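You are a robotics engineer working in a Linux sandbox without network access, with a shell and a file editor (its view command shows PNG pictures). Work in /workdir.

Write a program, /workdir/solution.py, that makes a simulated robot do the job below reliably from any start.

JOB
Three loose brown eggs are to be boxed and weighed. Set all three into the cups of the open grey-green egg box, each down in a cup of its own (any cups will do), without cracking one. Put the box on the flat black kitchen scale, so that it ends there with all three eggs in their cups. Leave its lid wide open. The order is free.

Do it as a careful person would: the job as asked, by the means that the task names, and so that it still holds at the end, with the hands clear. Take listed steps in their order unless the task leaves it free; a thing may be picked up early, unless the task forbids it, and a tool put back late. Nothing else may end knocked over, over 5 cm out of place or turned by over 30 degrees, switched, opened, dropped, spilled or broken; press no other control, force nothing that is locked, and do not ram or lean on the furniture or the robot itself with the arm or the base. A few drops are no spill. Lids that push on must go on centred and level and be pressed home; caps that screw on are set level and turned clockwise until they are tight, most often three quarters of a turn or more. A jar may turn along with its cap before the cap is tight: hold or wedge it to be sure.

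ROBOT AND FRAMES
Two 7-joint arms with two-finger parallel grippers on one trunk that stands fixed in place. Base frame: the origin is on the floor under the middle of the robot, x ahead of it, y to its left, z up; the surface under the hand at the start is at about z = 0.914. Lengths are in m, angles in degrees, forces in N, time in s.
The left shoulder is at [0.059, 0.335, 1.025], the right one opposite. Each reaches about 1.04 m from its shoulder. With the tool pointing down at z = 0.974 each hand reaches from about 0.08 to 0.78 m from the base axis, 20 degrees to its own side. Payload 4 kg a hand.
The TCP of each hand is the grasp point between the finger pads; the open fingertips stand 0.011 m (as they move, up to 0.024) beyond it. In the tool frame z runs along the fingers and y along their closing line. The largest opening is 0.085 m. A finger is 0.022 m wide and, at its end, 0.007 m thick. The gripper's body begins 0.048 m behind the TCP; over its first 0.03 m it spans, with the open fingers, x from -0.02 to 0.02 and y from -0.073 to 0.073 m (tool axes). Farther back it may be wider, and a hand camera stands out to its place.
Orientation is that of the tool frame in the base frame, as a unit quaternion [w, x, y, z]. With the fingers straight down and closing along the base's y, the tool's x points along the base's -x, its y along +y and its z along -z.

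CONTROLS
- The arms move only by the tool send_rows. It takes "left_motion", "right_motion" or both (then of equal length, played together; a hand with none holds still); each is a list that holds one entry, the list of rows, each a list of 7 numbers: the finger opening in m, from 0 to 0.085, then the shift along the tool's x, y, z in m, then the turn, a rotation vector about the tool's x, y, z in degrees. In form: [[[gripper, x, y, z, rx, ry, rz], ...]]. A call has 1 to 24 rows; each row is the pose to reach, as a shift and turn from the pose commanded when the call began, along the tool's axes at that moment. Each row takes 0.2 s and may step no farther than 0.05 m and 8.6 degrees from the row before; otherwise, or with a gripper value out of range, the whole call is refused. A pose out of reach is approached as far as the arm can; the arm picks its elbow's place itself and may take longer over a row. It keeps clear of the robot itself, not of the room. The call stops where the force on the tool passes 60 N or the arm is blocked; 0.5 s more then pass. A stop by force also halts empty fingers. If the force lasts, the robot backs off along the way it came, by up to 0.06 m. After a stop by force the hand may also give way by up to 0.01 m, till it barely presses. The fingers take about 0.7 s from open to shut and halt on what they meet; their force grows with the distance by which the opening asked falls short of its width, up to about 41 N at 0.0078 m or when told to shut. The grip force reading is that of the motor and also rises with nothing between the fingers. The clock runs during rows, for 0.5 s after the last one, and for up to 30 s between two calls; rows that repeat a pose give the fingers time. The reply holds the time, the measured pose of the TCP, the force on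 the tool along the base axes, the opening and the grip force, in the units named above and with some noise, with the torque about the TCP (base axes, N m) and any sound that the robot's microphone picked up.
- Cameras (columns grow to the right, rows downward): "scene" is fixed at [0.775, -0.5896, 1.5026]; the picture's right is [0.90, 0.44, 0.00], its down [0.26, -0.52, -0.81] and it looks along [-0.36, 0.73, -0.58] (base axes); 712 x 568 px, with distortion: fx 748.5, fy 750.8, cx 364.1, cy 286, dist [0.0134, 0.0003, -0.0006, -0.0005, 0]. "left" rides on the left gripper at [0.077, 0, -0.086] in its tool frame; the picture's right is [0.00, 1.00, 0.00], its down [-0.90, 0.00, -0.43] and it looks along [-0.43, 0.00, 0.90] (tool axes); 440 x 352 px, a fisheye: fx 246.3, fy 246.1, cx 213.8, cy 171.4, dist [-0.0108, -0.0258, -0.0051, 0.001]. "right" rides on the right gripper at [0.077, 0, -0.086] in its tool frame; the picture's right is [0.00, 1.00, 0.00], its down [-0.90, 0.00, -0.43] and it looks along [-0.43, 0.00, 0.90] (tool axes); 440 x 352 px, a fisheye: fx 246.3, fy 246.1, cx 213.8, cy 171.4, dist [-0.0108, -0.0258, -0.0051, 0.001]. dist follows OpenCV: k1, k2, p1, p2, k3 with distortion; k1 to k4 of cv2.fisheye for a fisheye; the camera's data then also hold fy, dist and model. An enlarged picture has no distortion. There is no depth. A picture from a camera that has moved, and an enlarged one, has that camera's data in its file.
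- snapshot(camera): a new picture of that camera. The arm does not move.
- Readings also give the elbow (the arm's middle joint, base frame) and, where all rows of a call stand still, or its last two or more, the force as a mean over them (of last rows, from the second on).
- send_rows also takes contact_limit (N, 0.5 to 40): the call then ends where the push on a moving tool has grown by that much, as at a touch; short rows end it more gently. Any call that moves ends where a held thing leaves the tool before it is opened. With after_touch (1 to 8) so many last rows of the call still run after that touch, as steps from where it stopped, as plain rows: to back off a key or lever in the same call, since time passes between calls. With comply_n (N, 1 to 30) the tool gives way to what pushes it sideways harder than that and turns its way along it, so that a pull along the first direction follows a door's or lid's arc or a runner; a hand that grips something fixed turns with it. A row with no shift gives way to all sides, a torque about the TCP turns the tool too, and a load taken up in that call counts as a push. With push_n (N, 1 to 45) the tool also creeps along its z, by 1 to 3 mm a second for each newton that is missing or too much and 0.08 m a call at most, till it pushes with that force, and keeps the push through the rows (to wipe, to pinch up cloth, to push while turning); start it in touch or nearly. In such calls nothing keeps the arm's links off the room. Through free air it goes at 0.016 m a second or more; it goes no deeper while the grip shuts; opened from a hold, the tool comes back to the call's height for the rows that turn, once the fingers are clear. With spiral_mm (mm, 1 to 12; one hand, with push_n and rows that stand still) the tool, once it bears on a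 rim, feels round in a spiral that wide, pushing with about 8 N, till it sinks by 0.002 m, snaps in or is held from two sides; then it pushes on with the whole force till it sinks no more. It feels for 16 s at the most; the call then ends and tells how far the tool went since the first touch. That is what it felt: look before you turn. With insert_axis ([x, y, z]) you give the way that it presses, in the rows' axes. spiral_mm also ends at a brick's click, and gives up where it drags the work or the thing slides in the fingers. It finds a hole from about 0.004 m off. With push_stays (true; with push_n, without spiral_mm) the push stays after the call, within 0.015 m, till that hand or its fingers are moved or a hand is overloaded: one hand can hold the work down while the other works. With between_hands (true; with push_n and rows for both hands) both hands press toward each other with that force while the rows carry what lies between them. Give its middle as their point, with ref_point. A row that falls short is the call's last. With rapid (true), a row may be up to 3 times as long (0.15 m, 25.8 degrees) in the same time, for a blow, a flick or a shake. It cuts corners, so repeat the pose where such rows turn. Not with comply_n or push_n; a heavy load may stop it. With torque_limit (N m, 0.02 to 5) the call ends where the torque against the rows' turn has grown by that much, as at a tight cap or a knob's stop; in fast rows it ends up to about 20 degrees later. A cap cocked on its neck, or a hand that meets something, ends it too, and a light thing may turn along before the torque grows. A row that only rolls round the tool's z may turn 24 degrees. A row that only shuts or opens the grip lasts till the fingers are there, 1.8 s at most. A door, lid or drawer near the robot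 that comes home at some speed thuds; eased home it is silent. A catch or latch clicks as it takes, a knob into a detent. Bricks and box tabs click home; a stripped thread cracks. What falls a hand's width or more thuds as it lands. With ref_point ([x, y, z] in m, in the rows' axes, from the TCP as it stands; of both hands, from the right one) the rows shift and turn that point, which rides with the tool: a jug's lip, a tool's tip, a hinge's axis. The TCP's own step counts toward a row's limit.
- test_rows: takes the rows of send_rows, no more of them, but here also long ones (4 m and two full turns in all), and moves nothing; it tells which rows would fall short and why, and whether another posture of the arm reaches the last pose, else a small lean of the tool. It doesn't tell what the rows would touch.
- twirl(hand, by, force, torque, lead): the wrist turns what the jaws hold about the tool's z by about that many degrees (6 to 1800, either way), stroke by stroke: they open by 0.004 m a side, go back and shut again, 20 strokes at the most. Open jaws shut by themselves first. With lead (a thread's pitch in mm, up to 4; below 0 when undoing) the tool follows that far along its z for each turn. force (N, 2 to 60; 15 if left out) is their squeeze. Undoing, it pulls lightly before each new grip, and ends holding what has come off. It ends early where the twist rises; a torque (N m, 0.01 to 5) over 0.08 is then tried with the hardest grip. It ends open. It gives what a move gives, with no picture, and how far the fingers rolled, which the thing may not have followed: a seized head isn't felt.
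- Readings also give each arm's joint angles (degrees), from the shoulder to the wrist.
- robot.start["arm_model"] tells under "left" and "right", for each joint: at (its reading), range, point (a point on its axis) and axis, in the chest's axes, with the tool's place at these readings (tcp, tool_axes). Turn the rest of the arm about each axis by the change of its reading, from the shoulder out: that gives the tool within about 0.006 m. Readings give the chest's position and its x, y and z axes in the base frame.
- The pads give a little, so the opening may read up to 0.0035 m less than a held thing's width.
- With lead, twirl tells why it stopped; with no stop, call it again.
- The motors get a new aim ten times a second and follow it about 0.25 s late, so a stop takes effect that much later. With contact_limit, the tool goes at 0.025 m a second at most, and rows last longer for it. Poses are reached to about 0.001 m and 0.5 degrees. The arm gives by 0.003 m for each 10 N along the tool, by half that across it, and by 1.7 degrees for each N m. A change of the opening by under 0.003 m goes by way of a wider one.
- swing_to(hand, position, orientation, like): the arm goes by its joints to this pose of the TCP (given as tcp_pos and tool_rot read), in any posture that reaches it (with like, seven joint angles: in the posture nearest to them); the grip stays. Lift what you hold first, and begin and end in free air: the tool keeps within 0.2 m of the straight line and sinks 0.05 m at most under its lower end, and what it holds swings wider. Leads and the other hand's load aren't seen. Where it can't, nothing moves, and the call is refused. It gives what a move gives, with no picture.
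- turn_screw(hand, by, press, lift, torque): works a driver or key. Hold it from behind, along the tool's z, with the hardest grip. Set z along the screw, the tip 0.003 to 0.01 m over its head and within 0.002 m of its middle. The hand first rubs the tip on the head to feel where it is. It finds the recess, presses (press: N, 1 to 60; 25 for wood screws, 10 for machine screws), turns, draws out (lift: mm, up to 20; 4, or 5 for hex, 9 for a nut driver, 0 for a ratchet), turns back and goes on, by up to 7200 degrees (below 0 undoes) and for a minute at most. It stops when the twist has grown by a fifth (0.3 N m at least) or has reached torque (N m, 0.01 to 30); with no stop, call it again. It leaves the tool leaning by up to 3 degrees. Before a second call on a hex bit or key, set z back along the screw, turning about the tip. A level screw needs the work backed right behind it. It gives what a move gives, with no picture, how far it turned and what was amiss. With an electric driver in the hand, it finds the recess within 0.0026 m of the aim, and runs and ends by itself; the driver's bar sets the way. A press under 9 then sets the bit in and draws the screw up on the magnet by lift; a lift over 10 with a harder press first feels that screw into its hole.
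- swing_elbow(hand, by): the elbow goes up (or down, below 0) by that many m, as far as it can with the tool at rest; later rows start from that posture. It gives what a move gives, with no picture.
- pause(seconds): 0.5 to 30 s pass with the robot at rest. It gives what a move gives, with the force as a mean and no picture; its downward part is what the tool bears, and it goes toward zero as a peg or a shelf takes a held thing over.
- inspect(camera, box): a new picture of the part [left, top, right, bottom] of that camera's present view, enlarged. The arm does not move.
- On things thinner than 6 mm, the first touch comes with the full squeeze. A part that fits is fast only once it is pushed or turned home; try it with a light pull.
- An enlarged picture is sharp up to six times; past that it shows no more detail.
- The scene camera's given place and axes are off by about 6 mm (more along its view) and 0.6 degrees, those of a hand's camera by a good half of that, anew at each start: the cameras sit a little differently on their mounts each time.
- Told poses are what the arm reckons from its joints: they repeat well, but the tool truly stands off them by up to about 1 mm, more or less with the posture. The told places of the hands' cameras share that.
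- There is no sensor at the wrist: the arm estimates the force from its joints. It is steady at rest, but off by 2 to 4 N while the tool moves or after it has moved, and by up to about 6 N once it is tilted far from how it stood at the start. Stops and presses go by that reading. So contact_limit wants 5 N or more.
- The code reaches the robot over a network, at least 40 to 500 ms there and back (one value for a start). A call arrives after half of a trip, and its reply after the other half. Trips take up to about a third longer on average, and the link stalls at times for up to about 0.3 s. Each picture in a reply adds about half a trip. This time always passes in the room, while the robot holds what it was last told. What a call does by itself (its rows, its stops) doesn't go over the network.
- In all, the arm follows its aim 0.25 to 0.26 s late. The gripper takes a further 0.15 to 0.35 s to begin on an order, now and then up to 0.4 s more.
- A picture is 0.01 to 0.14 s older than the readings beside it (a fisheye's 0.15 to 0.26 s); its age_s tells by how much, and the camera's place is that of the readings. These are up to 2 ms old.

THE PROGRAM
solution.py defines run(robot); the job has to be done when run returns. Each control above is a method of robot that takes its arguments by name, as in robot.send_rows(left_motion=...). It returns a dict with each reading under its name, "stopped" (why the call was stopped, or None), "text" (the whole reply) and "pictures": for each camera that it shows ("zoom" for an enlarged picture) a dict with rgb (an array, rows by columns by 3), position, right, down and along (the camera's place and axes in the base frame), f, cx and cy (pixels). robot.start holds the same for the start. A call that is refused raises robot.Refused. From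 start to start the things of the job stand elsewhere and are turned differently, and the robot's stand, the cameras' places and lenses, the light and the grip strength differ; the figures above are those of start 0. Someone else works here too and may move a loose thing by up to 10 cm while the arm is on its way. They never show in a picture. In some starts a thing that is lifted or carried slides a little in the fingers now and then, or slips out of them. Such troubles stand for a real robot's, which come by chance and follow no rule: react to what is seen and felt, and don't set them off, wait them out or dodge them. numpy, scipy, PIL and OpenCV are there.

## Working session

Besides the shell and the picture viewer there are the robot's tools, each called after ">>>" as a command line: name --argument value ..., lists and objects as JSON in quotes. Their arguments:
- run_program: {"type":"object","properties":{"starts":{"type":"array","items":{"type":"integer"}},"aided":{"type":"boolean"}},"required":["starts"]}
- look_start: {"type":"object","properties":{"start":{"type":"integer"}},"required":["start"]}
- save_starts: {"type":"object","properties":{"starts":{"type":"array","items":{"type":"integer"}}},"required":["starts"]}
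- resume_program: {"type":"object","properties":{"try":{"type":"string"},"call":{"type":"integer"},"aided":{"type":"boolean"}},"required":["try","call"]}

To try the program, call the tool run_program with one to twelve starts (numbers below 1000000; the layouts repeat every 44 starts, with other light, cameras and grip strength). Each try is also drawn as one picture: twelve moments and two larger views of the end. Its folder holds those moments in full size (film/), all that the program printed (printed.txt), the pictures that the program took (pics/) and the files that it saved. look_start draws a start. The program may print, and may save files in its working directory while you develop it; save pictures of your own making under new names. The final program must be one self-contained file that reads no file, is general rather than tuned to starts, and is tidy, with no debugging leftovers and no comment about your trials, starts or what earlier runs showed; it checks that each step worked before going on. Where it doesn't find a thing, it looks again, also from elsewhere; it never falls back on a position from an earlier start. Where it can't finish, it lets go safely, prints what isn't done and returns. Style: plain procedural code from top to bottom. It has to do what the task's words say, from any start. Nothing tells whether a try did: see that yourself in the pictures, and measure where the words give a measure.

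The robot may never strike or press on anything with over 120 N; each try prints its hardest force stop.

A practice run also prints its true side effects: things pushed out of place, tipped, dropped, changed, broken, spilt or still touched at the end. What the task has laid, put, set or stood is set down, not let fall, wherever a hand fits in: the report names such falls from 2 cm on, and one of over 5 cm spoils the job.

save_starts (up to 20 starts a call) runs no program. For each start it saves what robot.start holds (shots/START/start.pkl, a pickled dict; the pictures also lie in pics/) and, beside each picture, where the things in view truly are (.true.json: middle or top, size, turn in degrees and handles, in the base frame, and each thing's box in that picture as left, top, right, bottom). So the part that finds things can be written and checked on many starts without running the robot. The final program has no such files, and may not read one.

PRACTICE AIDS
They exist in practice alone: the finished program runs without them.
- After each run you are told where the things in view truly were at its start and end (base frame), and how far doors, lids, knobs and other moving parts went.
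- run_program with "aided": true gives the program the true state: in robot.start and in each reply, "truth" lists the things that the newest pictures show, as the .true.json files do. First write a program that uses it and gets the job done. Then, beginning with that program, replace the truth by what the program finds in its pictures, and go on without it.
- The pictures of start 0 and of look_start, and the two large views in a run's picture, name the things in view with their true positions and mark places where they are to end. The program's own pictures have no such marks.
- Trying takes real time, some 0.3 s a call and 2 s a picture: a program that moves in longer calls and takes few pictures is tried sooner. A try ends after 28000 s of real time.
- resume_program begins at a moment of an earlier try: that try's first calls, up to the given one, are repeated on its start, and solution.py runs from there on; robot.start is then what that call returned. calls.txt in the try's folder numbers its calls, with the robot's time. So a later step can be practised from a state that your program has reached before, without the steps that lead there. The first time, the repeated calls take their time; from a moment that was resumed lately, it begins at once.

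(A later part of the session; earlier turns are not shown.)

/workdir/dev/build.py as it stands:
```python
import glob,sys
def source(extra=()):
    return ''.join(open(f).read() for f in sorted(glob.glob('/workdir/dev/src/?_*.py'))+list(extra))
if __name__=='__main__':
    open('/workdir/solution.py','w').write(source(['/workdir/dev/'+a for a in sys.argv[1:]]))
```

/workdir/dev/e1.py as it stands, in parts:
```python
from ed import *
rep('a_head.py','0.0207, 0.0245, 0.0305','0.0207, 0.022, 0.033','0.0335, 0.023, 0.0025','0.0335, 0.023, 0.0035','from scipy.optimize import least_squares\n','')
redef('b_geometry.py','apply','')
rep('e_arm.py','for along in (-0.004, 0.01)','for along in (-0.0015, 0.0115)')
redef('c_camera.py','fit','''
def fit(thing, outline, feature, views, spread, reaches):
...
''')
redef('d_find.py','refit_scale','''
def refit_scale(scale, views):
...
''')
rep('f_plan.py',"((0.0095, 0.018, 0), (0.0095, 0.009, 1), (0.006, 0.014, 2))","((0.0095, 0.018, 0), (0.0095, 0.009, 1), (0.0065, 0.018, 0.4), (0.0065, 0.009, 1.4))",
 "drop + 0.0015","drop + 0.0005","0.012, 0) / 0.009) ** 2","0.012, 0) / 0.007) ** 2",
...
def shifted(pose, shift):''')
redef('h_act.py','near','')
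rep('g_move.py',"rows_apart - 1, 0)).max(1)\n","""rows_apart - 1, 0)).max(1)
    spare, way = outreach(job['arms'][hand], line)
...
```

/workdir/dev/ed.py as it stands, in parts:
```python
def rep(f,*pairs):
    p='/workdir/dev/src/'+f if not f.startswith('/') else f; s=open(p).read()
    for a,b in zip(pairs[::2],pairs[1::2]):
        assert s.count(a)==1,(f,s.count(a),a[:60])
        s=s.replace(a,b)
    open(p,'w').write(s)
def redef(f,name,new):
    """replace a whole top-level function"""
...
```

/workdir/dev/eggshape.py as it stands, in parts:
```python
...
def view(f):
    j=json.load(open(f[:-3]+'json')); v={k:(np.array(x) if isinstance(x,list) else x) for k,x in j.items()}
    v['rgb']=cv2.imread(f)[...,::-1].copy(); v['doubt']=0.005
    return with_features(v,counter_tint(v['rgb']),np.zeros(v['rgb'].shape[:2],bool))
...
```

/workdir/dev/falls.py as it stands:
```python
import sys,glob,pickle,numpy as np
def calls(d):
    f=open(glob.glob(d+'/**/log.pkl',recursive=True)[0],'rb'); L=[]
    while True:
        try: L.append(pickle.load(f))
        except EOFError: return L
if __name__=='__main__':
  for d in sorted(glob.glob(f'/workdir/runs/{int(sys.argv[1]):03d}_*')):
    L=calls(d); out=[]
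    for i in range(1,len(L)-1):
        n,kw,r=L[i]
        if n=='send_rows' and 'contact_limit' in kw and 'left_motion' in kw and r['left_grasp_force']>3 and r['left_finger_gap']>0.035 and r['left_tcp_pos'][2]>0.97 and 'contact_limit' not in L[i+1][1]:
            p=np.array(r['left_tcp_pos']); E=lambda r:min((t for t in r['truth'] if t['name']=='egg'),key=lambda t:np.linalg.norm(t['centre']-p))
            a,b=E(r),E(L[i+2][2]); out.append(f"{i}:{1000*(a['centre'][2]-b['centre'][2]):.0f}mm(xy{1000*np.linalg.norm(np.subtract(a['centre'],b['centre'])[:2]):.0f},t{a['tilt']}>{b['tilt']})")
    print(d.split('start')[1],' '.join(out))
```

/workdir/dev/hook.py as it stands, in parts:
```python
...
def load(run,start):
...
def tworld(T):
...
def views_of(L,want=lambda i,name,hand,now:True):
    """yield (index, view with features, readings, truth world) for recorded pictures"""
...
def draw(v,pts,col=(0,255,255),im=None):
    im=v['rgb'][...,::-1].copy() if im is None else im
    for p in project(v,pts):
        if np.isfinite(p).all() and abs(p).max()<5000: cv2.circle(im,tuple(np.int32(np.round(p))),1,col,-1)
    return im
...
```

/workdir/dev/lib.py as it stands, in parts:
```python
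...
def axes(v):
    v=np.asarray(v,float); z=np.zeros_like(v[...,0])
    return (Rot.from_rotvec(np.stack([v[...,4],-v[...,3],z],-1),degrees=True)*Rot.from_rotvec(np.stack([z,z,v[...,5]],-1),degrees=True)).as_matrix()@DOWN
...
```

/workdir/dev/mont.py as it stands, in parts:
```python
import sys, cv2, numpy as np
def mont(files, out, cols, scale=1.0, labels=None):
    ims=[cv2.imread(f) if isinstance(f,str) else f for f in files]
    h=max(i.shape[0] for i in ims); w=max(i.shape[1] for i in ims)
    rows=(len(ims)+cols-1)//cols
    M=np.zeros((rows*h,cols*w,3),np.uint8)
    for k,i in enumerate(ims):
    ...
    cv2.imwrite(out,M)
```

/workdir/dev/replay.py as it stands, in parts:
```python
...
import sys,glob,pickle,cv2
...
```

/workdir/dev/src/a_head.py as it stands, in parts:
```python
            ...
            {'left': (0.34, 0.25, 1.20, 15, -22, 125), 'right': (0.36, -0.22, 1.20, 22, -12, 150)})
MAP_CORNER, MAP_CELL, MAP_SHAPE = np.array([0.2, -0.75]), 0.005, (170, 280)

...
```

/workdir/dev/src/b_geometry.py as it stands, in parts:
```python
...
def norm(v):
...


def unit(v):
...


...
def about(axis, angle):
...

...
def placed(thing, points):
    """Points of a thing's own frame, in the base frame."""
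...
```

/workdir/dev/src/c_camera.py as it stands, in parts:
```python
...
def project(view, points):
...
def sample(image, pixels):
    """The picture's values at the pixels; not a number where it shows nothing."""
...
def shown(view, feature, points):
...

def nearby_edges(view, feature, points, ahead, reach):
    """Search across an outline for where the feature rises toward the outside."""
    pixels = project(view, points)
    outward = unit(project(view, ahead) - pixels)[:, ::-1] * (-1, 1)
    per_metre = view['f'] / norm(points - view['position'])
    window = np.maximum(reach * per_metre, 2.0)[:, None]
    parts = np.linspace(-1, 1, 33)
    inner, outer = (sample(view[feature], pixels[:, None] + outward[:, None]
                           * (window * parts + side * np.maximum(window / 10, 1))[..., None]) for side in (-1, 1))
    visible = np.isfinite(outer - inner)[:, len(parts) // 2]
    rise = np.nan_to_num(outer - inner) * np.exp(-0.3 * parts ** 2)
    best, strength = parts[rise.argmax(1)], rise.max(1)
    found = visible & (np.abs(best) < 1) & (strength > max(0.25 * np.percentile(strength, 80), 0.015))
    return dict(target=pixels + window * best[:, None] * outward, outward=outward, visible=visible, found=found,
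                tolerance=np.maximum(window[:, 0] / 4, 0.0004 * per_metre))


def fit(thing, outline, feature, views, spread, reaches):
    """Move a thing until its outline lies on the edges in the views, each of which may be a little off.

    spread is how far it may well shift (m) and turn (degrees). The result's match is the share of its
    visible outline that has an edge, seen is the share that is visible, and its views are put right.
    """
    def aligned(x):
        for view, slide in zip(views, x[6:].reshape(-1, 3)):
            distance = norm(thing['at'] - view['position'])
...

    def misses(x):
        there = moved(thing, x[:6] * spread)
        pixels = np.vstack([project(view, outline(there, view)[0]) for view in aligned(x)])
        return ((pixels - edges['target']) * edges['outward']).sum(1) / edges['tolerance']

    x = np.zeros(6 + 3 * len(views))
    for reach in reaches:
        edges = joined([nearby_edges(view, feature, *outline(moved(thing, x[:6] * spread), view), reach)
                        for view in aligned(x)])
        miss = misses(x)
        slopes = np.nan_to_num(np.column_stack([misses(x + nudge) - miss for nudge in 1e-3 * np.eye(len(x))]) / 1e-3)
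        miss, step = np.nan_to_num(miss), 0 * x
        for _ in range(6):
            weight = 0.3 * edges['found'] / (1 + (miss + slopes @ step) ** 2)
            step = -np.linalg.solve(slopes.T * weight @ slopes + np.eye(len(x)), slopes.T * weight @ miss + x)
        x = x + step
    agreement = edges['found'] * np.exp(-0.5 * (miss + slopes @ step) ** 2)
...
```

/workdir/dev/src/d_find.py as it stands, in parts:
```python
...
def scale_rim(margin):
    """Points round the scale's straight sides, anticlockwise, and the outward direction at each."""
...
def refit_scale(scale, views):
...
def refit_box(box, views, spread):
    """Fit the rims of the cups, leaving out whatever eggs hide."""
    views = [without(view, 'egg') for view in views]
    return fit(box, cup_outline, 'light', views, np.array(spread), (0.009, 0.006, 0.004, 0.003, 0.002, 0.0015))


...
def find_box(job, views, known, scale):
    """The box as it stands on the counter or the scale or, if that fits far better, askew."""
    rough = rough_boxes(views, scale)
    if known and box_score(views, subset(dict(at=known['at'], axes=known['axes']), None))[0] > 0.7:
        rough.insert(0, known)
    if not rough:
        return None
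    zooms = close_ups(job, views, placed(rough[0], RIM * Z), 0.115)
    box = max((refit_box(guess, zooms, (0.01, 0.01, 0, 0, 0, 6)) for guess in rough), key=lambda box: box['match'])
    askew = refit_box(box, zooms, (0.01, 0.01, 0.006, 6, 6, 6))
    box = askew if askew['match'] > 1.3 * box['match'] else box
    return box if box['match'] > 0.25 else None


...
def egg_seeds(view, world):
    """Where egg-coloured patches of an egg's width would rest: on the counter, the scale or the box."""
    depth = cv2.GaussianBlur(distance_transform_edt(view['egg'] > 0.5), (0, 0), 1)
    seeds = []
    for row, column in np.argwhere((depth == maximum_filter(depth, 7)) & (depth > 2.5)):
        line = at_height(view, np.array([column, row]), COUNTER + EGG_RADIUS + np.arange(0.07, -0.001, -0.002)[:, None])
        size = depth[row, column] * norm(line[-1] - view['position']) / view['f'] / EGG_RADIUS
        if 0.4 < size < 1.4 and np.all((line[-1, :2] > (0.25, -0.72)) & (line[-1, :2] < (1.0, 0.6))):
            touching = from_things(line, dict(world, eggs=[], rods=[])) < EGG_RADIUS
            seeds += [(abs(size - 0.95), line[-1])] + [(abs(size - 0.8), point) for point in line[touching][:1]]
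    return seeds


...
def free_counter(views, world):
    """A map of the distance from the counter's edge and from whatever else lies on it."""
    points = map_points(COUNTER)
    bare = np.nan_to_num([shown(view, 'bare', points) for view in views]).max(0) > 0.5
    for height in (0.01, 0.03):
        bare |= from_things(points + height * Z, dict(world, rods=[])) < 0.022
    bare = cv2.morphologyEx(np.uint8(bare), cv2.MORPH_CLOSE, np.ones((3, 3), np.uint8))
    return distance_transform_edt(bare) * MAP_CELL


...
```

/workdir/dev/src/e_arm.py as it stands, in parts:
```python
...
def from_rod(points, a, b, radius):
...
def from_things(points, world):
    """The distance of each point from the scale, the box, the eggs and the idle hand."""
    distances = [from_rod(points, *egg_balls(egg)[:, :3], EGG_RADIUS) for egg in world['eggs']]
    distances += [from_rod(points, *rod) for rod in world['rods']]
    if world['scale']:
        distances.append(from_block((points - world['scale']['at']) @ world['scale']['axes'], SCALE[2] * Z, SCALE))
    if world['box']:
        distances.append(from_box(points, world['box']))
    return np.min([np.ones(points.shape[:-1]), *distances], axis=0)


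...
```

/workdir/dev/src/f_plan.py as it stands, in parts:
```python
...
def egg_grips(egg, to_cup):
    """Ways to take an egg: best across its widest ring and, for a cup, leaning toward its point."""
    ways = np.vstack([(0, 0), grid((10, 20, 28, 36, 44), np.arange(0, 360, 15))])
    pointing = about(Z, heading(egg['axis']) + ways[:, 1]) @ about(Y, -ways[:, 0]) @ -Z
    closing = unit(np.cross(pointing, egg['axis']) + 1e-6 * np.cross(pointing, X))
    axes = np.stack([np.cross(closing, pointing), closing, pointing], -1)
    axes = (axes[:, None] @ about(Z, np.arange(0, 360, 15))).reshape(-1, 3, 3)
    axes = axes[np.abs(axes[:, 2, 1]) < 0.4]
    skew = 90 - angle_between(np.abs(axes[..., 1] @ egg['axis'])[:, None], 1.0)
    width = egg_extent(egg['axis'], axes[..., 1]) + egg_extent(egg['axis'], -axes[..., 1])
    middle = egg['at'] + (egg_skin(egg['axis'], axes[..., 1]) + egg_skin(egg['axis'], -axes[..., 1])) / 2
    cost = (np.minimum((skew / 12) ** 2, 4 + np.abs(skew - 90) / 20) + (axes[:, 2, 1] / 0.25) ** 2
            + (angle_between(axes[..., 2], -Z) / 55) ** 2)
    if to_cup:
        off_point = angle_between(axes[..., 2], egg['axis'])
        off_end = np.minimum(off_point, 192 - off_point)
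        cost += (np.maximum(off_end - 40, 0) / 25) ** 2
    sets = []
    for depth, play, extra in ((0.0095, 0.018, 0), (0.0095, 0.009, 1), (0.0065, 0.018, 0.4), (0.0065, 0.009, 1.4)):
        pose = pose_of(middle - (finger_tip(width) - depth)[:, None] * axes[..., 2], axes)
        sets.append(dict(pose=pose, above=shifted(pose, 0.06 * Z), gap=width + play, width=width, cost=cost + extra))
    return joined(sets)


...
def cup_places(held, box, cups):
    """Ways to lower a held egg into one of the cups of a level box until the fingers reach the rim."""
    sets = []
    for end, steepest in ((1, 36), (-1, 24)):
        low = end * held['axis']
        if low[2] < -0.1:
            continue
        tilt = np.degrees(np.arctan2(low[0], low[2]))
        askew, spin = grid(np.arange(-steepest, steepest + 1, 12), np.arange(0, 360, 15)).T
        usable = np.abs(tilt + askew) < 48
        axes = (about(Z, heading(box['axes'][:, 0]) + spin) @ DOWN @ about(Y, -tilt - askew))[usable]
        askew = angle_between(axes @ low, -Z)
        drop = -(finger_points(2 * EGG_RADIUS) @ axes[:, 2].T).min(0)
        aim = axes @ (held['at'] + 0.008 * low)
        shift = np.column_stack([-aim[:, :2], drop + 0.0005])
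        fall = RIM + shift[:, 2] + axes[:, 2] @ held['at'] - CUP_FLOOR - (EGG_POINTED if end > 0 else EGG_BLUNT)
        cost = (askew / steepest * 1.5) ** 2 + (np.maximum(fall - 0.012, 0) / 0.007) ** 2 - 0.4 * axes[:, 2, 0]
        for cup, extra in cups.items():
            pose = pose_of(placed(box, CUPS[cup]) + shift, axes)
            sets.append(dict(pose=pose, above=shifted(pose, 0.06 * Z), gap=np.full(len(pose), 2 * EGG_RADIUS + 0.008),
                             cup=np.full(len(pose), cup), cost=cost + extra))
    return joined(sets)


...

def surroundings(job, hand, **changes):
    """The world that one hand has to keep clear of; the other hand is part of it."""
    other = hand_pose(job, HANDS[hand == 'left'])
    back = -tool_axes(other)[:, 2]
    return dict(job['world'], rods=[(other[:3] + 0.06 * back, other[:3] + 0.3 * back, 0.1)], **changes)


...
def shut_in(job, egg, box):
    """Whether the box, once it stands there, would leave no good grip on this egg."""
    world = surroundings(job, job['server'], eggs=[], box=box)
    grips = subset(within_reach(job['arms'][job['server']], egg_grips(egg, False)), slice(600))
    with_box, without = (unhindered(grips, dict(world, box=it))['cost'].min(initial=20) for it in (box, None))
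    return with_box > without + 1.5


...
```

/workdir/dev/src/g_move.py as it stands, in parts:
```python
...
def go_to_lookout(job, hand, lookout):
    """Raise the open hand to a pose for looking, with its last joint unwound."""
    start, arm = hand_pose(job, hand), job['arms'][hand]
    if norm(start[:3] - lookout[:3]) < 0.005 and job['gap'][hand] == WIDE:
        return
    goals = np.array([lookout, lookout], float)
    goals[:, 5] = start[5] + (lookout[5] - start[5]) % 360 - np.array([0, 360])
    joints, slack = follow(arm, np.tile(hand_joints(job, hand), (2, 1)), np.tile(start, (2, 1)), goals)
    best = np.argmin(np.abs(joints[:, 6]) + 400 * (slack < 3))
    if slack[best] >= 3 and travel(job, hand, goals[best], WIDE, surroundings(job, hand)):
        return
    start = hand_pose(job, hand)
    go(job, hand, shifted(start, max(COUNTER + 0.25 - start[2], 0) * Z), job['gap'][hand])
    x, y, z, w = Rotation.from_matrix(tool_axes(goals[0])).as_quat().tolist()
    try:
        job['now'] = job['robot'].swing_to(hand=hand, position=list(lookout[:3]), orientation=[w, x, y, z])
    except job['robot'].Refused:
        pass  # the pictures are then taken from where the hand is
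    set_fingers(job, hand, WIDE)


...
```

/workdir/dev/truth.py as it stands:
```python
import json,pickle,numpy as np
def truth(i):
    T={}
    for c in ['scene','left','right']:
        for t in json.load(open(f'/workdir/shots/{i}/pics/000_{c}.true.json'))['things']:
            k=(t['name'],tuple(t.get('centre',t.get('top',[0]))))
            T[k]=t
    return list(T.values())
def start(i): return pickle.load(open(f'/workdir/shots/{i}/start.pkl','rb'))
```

View /workdir/runs/014_start40/film.png

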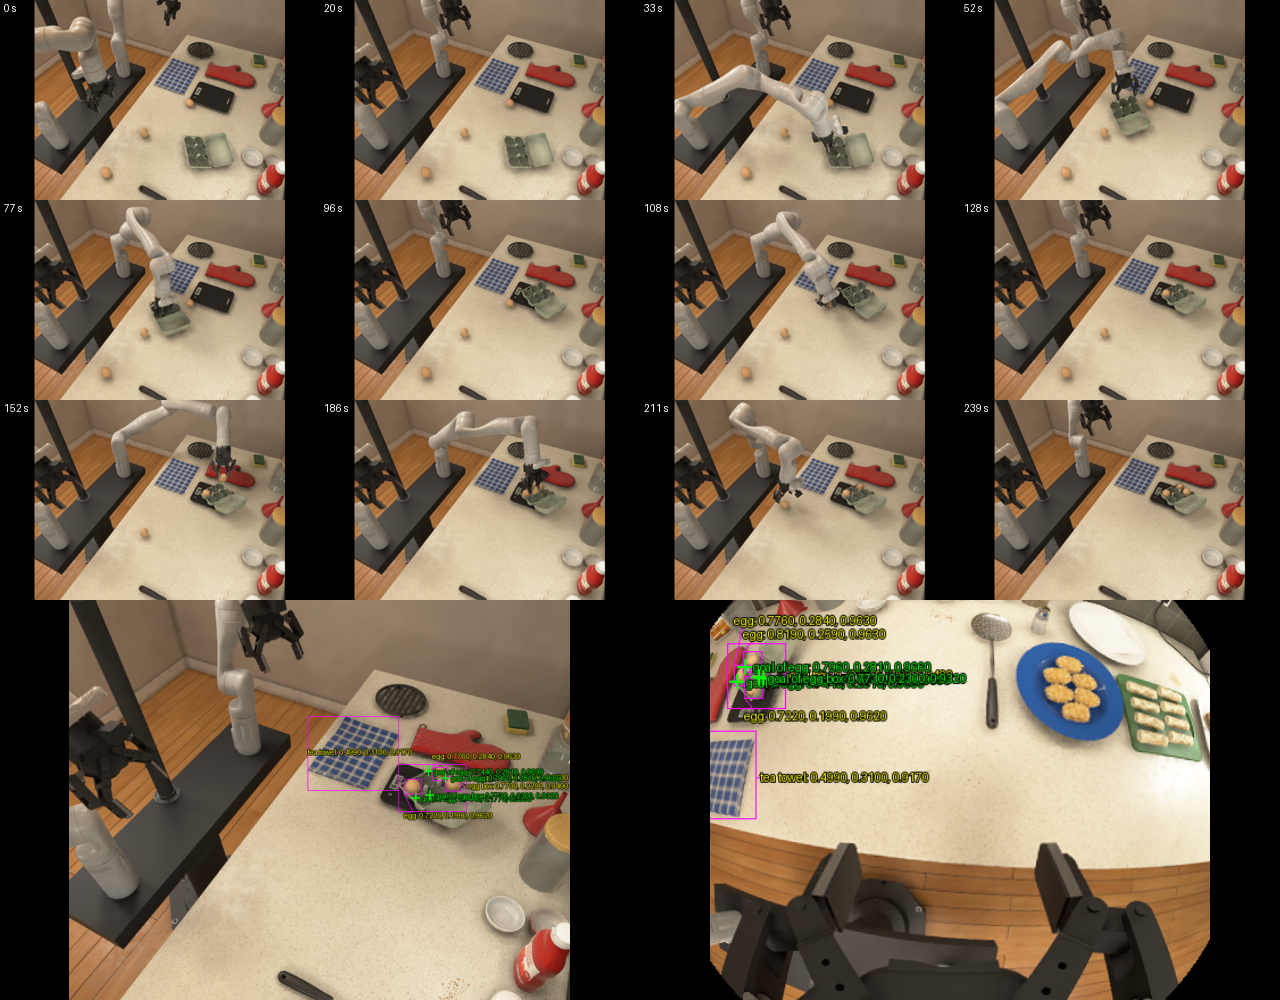

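```bash
cd /workdir/dev; python falls.py 14; cat plantest.py; python - <<'E'
import glob,json,numpy as np
S=[];E=[];B=[]
for s in range(44):
    T=json.load(open(glob.glob(f'/workdir/shots/{s}/pics/*scene.true.json')[0]))
    T=T if isinstance(T,list) else T.get('things',T)
    for t in T:
        if t['name']=='egg':E.append(t['centre'])
        if t['name']=='egg box':B.append(t['centre'])
        if t['name']=='kitchen scale pan':S.append(t['top'])
for n,A in (('scale',S),('egg',E),('box',B)): print(n,len(A),np.min(A,0),np.max(A,0))
E
```

```text
27 139:12mm(xy1,t178>170) 160:12mm(xy1,t179>163) 179:19mm(xy1,t1>6)
40 67:11mm(xy2,t143>156) 86:18mm(xy3,t18>17) 128:11mm(xy2,t158>171)
45 45:12mm(xy6,t166>159) 64:11mm(xy1,t178>172) 130:10mm(xy1,t179>171)
46 47:15mm(xy3,t179>167) 65:20mm(xy4,t2>11) 102:14mm(xy2,t164>164)
48 54:11mm(xy2,t175>170) 73:14mm(xy4,t170>172) 91:20mm(xy2,t6>9)
49 63:12mm(xy1,t165>166) 81:12mm(xy2,t178>169) 99:24mm(xy6,t1>21)
50 67:11mm(xy4,t176>171) 85:22mm(xy2,t14>16) 139:10mm(xy1,t167>166)
51 47:14mm(xy0,t167>171) 66:11mm(xy4,t175>166) 84:19mm(xy1,t4>10)
52 63:10mm(xy3,t166>165) 81:18mm(xy2,t2>2) 119:10mm(xy3,t175>169)
53 44:12mm(xy1,t173>166) 64:11mm(xy1,t178>172) 82:21mm(xy5,t6>11)
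54 44:13mm(xy1,t155>158) 63:23mm(xy18,t35>15) 103:10mm(xy3,t175>170)
55 63:11mm(xy0,t176>174) 83:11mm(xy3,t169>171) 101:18mm(xy6,t3>20)
import sys,time,warnings
from build import source
exec(source())
from truth import truth,start
def true_world(T):
    w=dict(eggs=[],free=np.full(MAP_SHAPE,0.3))
    mask=np.zeros(MAP_SHAPE,bool); cells=MAP_CORNER+MAP_CELL*grid(np.arange(MAP_SHAPE[0]),np.arange(MAP_SHAPE[1])).reshape(*MAP_SHAPE,2)
    for t in T:
        if t['name']=='egg':
            a=about(Z,t['yaw'])@about(X,t['tilt'])@Z; w['eggs'].append(dict(at=np.array(t['centre'])-0.0055*a,axis=a))
        elif t['name']=='egg box':
            R=about(Z,t['yaw'])@about(X,-t['tilt']); w['box']=dict(at=np.array(t['centre'])-0.017*R[:,2],axes=R)
        elif t['name']=='kitchen scale pan': R=about(Z,t['yaw']+90); w['scale']=dict(at=np.array(t['top'])-R@PAN,axes=R)
    if 'scale' in w:
        sx,sy=w['scale']['at'][:2]
        mask|=(cells[...,0]<sx-0.365)|(cells[...,0]>sx+0.22)|((np.abs(cells[...,0]-sx+0.256)<0.097)&(cells[...,1]>sy-0.057))
        w['free']=distance_transform_edt(~mask)*MAP_CELL
    return w
def set_hand(job,h,pose,q):
    x,y,z,w=Rotation.from_matrix(tool_axes(pose)).as_quat()
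    job['now'].update({h+'_tcp_pos':pose[:3],h+'_tool_rot':[w,x,y,z],h+'_joint angles':q}); job['spin'][h]=pose[5]
def home(job,h,pose,q):
    goals=np.array([LOOKOUTS[0][h]]*2,float); goals[:,5]=pose[5]+(goals[0,5]-pose[5])%360-np.array([0,360])
    j,sl=follow(job['arms'][h],np.tile(q,(2,1)),np.tile(pose,(2,1)),goals); b=np.argmin(np.abs(j[:,6])+400*(sl<3))
    set_hand(job,h,goals[b],j[b]); return sl[b]
def one(i):
    s=start(i); w=true_world(truth(i))
    if 'box' not in w or 'scale' not in w: print(i,'incomplete'); return
    job=dict(now=dict(s),arms={h:arm_model(s,h) for h in HANDS},spin={h:0. for h in HANDS},world=w,server='left',failed=[])
    job['shoulder']=job['arms']['left']['point'][1]
    out=[f'{i} n{len(w["eggs"])}']
    for h in HANDS:
        sl=home(job,h,hand_pose(job,h),hand_joints(job,h))
        if sl<10: out.append(f'HOME{h} {sl:.0f}')
    if V: print(hand_joints(job,'left').round(),hand_joints(job,'right').round())
    for k in range(9):
        if on_pan(w) and not loose_eggs(w): break
        t=time.time(); p=next_plan(job); t=time.time()-t
        if not p: out.append('STUCK'); break
        g,pl=p['grip'],p['place']
        tag=('E' if 'egg' in p else 'B')+('' if p['final'] else 'r')+p['hand'][0]
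        out.append(f"{tag}{p['cost']:.1f}({norm(g['pose'][3:5]):.0f}/{norm(pl['pose'][3:5]):.0f},{t:.0f}s)")
        if 'egg' in p:
            e=p['egg']; new=out_of_hand(in_hand(e,g['pose']),pl['pose'])
            if V: print(tag,e['at'].round(3),e['axis'].round(2),'grip',g['pose'].round(3),round(g['cost'],1),'gap',g['gap'].round(3),'place',pl['pose'].round(3),pl.get('cup'),new['axis'].round(2),round(p['cost'],1))
            if p['final']:
                w['box']=standing_box(*box_stance(w['box'])[:2],0); up=np.sign(new['axis'][2])
                new=dict(at=placed(w['box'],CUPS[pl['cup']]*[1,1,0]+Z*(CUP_FLOOR+(EGG_BLUNT if up>0 else EGG_POINTED))),axis=Z*up)
            e.update(new)
        else:
            b=out_of_hand(in_hand(w['box'],g['pose']),pl['pose']); rel=in_hand(w['box'],g['pose'])
            if V: print(tag,w['box']['at'].round(3),'grip',g['pose'].round(3),round(g['cost'],1),'place',pl['pose'].round(3),box_stance(b))
            out[-1]+=f"l{angle_between(rel['axes'][:,2],-Z):.0f}y{box_stance(b)[1]+90:.0f}"
            w['box']=standing_box(*box_stance(b)[:2],16)
        sl=home(job,p['hand'],pl['above'],pl['joints'])
        if sl<3: out.append('HOME!')
    print(' '.join(out),flush=True)
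if __name__=='__main__':
    V=len(sys.argv)<5
    np.set_printoptions(suppress=True,linewidth=200)
    for i in map(int,sys.argv[1:]): one(i)
scale 44 [0.673 0.18  0.932] [0.773 0.28  0.932]
egg 132 [ 0.321 -0.518  0.933] [0.811 0.168 0.941]
box 44 [ 0.369 -0.29   0.94 ] [0.793 0.036 0.943]
```

```bash
cd /workdir/dev; python - <<'E'
import falls,glob,numpy as np
for d in sorted(glob.glob('/workdir/runs/014_*')):
    L=falls.calls(d); 
    E=np.array([r['left_elbow'] for n,k,r in L if 'left_elbow' in r]); R=np.array([r['right_elbow'] for n,k,r in L if 'left_elbow' in r])
    print(d[-7:],'L ymax',E[E[:,1].argmax()],'zmin',E[E[:,2].argmin()],'R ymin',R[R[:,1].argmin()],'zmin',R[R[:,2].argmin()])
E
python - <<'E'
import json,numpy as np,cv2
c=json.load(open('/workdir/shots/40/pics/000_scene.json')); print(c)
E
```

```text
start27 L ymax [0.0031 0.416  1.433 ] zmin [0.292  0.0591 1.2478] R ymin [-0.055  -0.4828  1.4   ] zmin [ 0.4079 -0.2081  1.229 ]
start40 L ymax [0.3648 0.51   1.251 ] zmin [0.2439 0.018  1.2389] R ymin [ 0.134  -0.3852  1.435 ] zmin [0.1488 0.071  1.1181]
start45 L ymax [-0.004   0.408   1.4329] zmin [0.3642 0.1229 1.2289] R ymin [ 0.0681 -0.3342  1.4449] zmin [-0.092  -0.2909  1.415 ]
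start46 L ymax [0.379  0.5262 1.2181] zmin [0.3781 0.5259 1.2179] R ymin [ 0.354  -0.467   1.2931] zmin [ 0.373  -0.4358  1.286 ]
start48 L ymax [0.0591 0.4541 1.427 ] zmin [ 0.2499 -0.0039  1.196 ] R ymin [-0.0629 -0.429   1.415 ] zmin [-0.0859 -0.4191  1.4089]
start49 L ymax [-0.01    0.4001  1.434 ] zmin [0.333  0.163  1.2979] R ymin [ 0.3311 -0.366   1.345 ] zmin [ 0.34   -0.2351  1.324 ]
start50 L ymax [0.3241 0.5689 1.249 ] zmin [0.3199 0.0769 1.2391] R ymin [ 0.0161 -0.5471  1.383 ] zmin [ 0.3531 -0.1969  1.2952]
start51 L ymax [0.3359 0.4581 1.3151] zmin [ 0.2219 -0.01    1.2123] R ymin [-0.0501 -0.454   1.412 ] zmin [-0.0761 -0.4459  1.4058]
start52 L ymax [-0.007   0.4121  1.432 ] zmin [0.3559 0.2461 1.312 ] R ymin [ 0.172  -0.5629  1.3571] zmin [ 0.3011 -0.2132  1.349 ]
start53 L ymax [0.2558 0.5208 1.3451] zmin [0.3682 0.1639 1.2589] R ymin [-0.0761 -0.3731  1.421 ] zmin [-0.0969 -0.3621  1.4139]
start54 L ymax [-0.005   0.4098  1.433 ] zmin [0.401 0.22  1.246] R ymin [ 0.053  -0.568   1.3719] zmin [ 0.1842 -0.082   1.3419]
start55 L ymax [0.2918 0.5839 1.267 ] zmin [ 0.1091 -0.05    1.199 ] R ymin [ 0.3788 -0.375   1.295 ] zmin [ 0.3788 -0.375   1.295 ]
{'position': [0.8605, -0.6079, 1.8164], 'right': [0.8939, 0.4482, 0.0], 'down': [0.3396, -0.6772, -0.6527], 'along': [-0.2926, 0.5835, -0.7576], 'f': 592.1, 'cx': 364.1, 'cy': 286.0, 'fy': 593.9, 'dist': [0.0134, 0.0003, -0.0006, -0.0005, 0], 'model': 'radial', 'age_s': 0.063}
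```

View /workdir/shots/40/pics/000_scene.png

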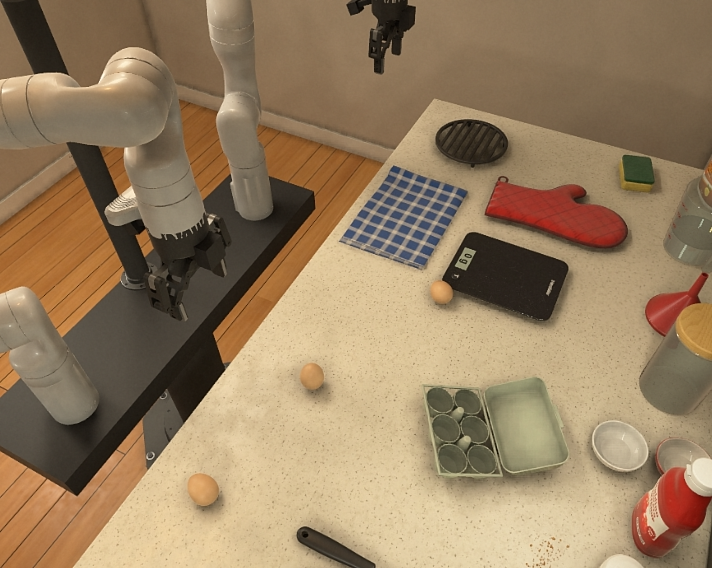

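```bash
cd /workdir/dev; python - <<'E'
import json,numpy as np
c=json.load(open('/workdir/shots/40/pics/000_scene.json'))
def at(u,v,z):
    d=np.array(c['along'])+(u-c['cx'])/c['f']*np.array(c['right'])+(v-c['cy'])/c['fy']*np.array(c['down']); p=np.array(c['position']); return (p+d*(z-p[2])/d[2]).round(3)
print(at(433,99,.914),at(700,168,.914),at(380,162,0),at(190,100,0))
E
cat > e2.py <<'E'
from ed import *
# 1. ridge
redef('c_camera.py','nearby_edges','''
def nearby_edges(view, feature, points, ahead, reach, ridge):
    """Search across an outline for where the feature rises toward the outside, or has a ridge that wide."""
    pixels = project(view, points)
    outward = unit(project(view, ahead) - pixels)[:, ::-1] * (-1, 1)
    per_metre = view['f'] / norm(points - view['position'])[:, None]
    window = np.maximum(reach * per_metre, 2.0)
    step = np.maximum(ridge * per_metre, 1.5) if ridge else np.maximum(window / 10, 1)
    parts = np.linspace(-1, 1, 33)
    inner, middle, outer = (sample(view[feature], pixels[:, None] + outward[:, None] * offsets[..., None])
                            for offsets in (window * parts - step, window * parts, window * parts + step))
    rise = middle - inner - np.maximum(outer - middle, 0) if ridge else outer - inner
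    visible = np.isfinite(rise)[:, len(parts) // 2]
    rise = np.nan_to_num(rise) * np.exp(-0.3 * parts ** 2)
    best, strength = parts[rise.argmax(1)], rise.max(1)
    found = visible & (np.abs(best) < 1) & (strength > max(0.25 * np.percentile(strength, 80), 0.015))
    return dict(target=pixels + window * best[:, None] * outward, outward=outward, visible=visible, found=found,
                tolerance=np.maximum(window / 4, 0.0004 * per_metre)[:, 0])
''')
rep('c_camera.py','def fit(thing, outline, feature, views, spread, reaches):','def fit(thing, outline, feature, views, spread, reaches, ridge=0.0):',
 'view), reach)\n','view), reach, ridge)\n')
rep('d_find.py',"""    return fit(box, cup_outline, 'light', views, np.array(spread), (0.009, 0.006, 0.004, 0.003, 0.002, 0.0015))""",
"""    reaches = (0.009, 0.006, 0.004, 0.003, 0.002, 0.0015)
    return fit(box, cup_outline, 'light', views, np.array(spread), reaches, ridge=0.0015)""",
 "return box if box['match'] > 0.25 else None","return box if box['match'] > 0.35 else None",
 "dict(world, eggs=[], rods=[])","dict(world, eggs=[])","dict(world, rods=[])","world")
# 2. parking
rep('a_head.py',"MAP_CORNER, MAP_CELL","ASIDE = {'left': (0.36, 0.42, 1.30, 35, 0, 160), 'right': (0.36, -0.55, 1.30, 35, 0, 185)}\nMAP_CORNER, MAP_CELL")
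rep('e_arm.py',"    distances += [from_rod(points, *rod) for rod in world['rods']]\n","",
 "from the scale, the box, the eggs and the idle hand","from the scale, the box and the eggs")
redef('f_plan.py','surroundings','')
import re
for f in ('f_plan.py','g_move.py','h_act.py'):
    p='/workdir/dev/src/'+f; s=open(p).read()
    s=s.replace("surroundings(job, hand)","job['world']").replace("surroundings(job, hand, ","dict(job['world'], ").replace("surroundings(job, job['server'], ","dict(job['world'], ")
    open(p,'w').write(s)
# 5. contact toward the low edge of a leaning pad
rep('f_plan.py',"""    sets = []
    for depth, play""","""    middle += 0.006 * axes[:, 2:, 0] * axes[..., 0]  # a leaning pad touches nearer to its low edge
    sets = []
    for depth, play""", "(np.maximum(fall - 0.012, 0) / 0.007) ** 2","(np.maximum(fall - 0.012, 0) / 0.006) ** 2")
E
python e2.py; grep -n "surroundings\|rods" src/*
```

```text
[0.377 0.78  0.914] [1.072 0.789 0.914] [-0.132  1.546  0.   ] [-1.313  1.572  0.   ]
```

```bash
cd /workdir/dev; cat > sc.py <<'E'
import hook
from hook import *
ims=[]
for st in (45,46,48,49,50,51,52,53,54,55,27,40):
    L=load(14,st); S=tworld(L[0][2]['truth'])['scale']
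    for i,v,now,w in views_of(L,lambda i,n,h,now:n=='snapshot' and now[h+'_finger_gap']<0.025 and h=='left' and now['left_tcp_pos'][1]>0.1 and now['left_tcp_pos'][0]>0.6):
        def sc(s):
            inside=placed(s,np.vstack([scale_rim(-0.012)[0],scale_rim(-0.04)[0]])); outside=placed(s,scale_rim(0.02)[0])
            b=shown(v,'bare',inside); d=shown(v,'dark',outside)
            return np.nansum(b>0.5),np.nansum(d>0.5),np.isfinite(b).sum()
        rng=np.random.default_rng(0); W=[]
        for k in range(12):
            W.append(sc(dict(at=S['at']+about(Z,30*k)@X*0.06,axes=S['axes'])))
        f=refit_scale(S,[v])
        print(st,i,sc(S),f"m{f['match']:.2f} seen{f['seen']:.2f}",(1000*(f['at']-S['at'])).round(),[(int(a),int(b)) for a,b,c in W])
        ims.append(draw(v,placed(S,scale_rim(0)[0])))
cv2.imwrite('a.png',np.vstack([np.hstack(ims[k:k+4]) for k in (0,4)]))
E
OMP_NUM_THREADS=1 python sc.py 2>&1 | tail -15
```

```text
45 25 (np.int64(6), np.int64(1), np.int64(52)) m0.50 seen0.19 [ 1. -1.  0.] [(8, 3), (20, 0), (32, 3), (32, 3), (32, 2), (18, 5), (11, 7), (8, 9), (6, 6), (2, 4), (2, 3), (3, 3)]
46 26 (np.int64(3), np.int64(5), np.int64(59)) m0.80 seen0.39 [ 0. -0.  0.] [(6, 9), (10, 11), (13, 14), (12, 10), (27, 7), (18, 6), (11, 2), (15, 4), (17, 2), (13, 1), (14, 4), (11, 2)]
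48 34 (np.int64(4), np.int64(0), np.int64(54)) m0.33 seen0.11 [-1. -2.  0.] [(11, 1), (21, 3), (33, 2), (30, 5), (24, 5), (15, 7), (6, 6), (0, 8), (2, 7), (0, 3), (0, 5), (5, 3)]
49 43 (np.int64(4), np.int64(2), np.int64(35)) m0.00 seen0.00 [0. 0. 0.] [(4, 2), (3, 0), (7, 3), (8, 3), (6, 2), (1, 0), (0, 2), (0, 2), (4, 1), (11, 2), (3, 1), (4, 2)]
50 43 (np.int64(2), np.int64(2), np.int64(41)) m0.00 seen0.00 [0. 0. 0.] [(7, 5), (4, 2), (8, 2), (9, 2), (9, 2), (1, 0), (0, 2), (0, 2), (5, 2), (10, 2), (2, 0), (4, 3)]
50 45 (np.int64(0), np.int64(3), np.int64(39)) m0.00 seen0.00 [0. 0. 0.] [(4, 5), (9, 4), (15, 2), (13, 3), (11, 1), (4, 0), (0, 2), (0, 5), (0, 1), (4, 0), (4, 1), (4, 4)]
51 25 (np.int64(11), np.int64(1), np.int64(59)) m0.96 seen0.33 [1. 0. 0.] [(15, 5), (25, 4), (31, 3), (33, 4), (36, 6), (21, 9), (12, 9), (8, 7), (6, 6), (3, 4), (5, 5), (13, 5)]
52 43 (np.int64(0), np.int64(6), np.int64(39)) m0.08 seen0.03 [-0.  4.  0.] [(0, 9), (0, 5), (0, 1), (1, 1), (0, 1), (0, 4), (0, 3), (1, 3), (6, 4), (6, 3), (6, 3), (1, 7)]
53 24 (np.int64(0), np.int64(3), np.int64(34)) m0.08 seen0.06 [0. 2. 0.] [(0, 7), (0, 5), (1, 0), (4, 3), (1, 0), (0, 11), (0, 11), (1, 10), (6, 5), (8, 6), (7, 6), (2, 4)]
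54 24 (np.int64(0), np.int64(6), np.int64(46)) m0.08 seen0.03 [ 0. -6.  0.] [(0, 11), (0, 8), (2, 4), (0, 1), (0, 0), (0, 4), (0, 3), (4, 3), (6, 6), (7, 3), (8, 5), (1, 10)]
55 43 (np.int64(0), np.int64(1), np.int64(38)) m0.00 seen0.00 [0. 0. 0.] [(0, 2), (0, 5), (2, 0), (1, 1), (1, 1), (0, 4), (0, 1), (2, 2), (7, 0), (8, 1), (7, 1), (2, 5)]
27 98 (np.int64(1), np.int64(2), np.int64(45)) m0.00 seen0.00 [0. 0. 0.] [(9, 3), (6, 2), (8, 2), (11, 2), (8, 2), (2, 0), (0, 3), (0, 3), (4, 0), (2, 2), (3, 0), (5, 4)]
40 47 (np.int64(0), np.int64(0), np.int64(42)) m0.00 seen0.00 [0. 0. 0.] [(0, 3), (2, 4), (4, 1), (2, 1), (0, 0), (0, 6), (0, 2), (2, 2), (5, 2), (9, 1), (5, 1), (1, 6)]
```

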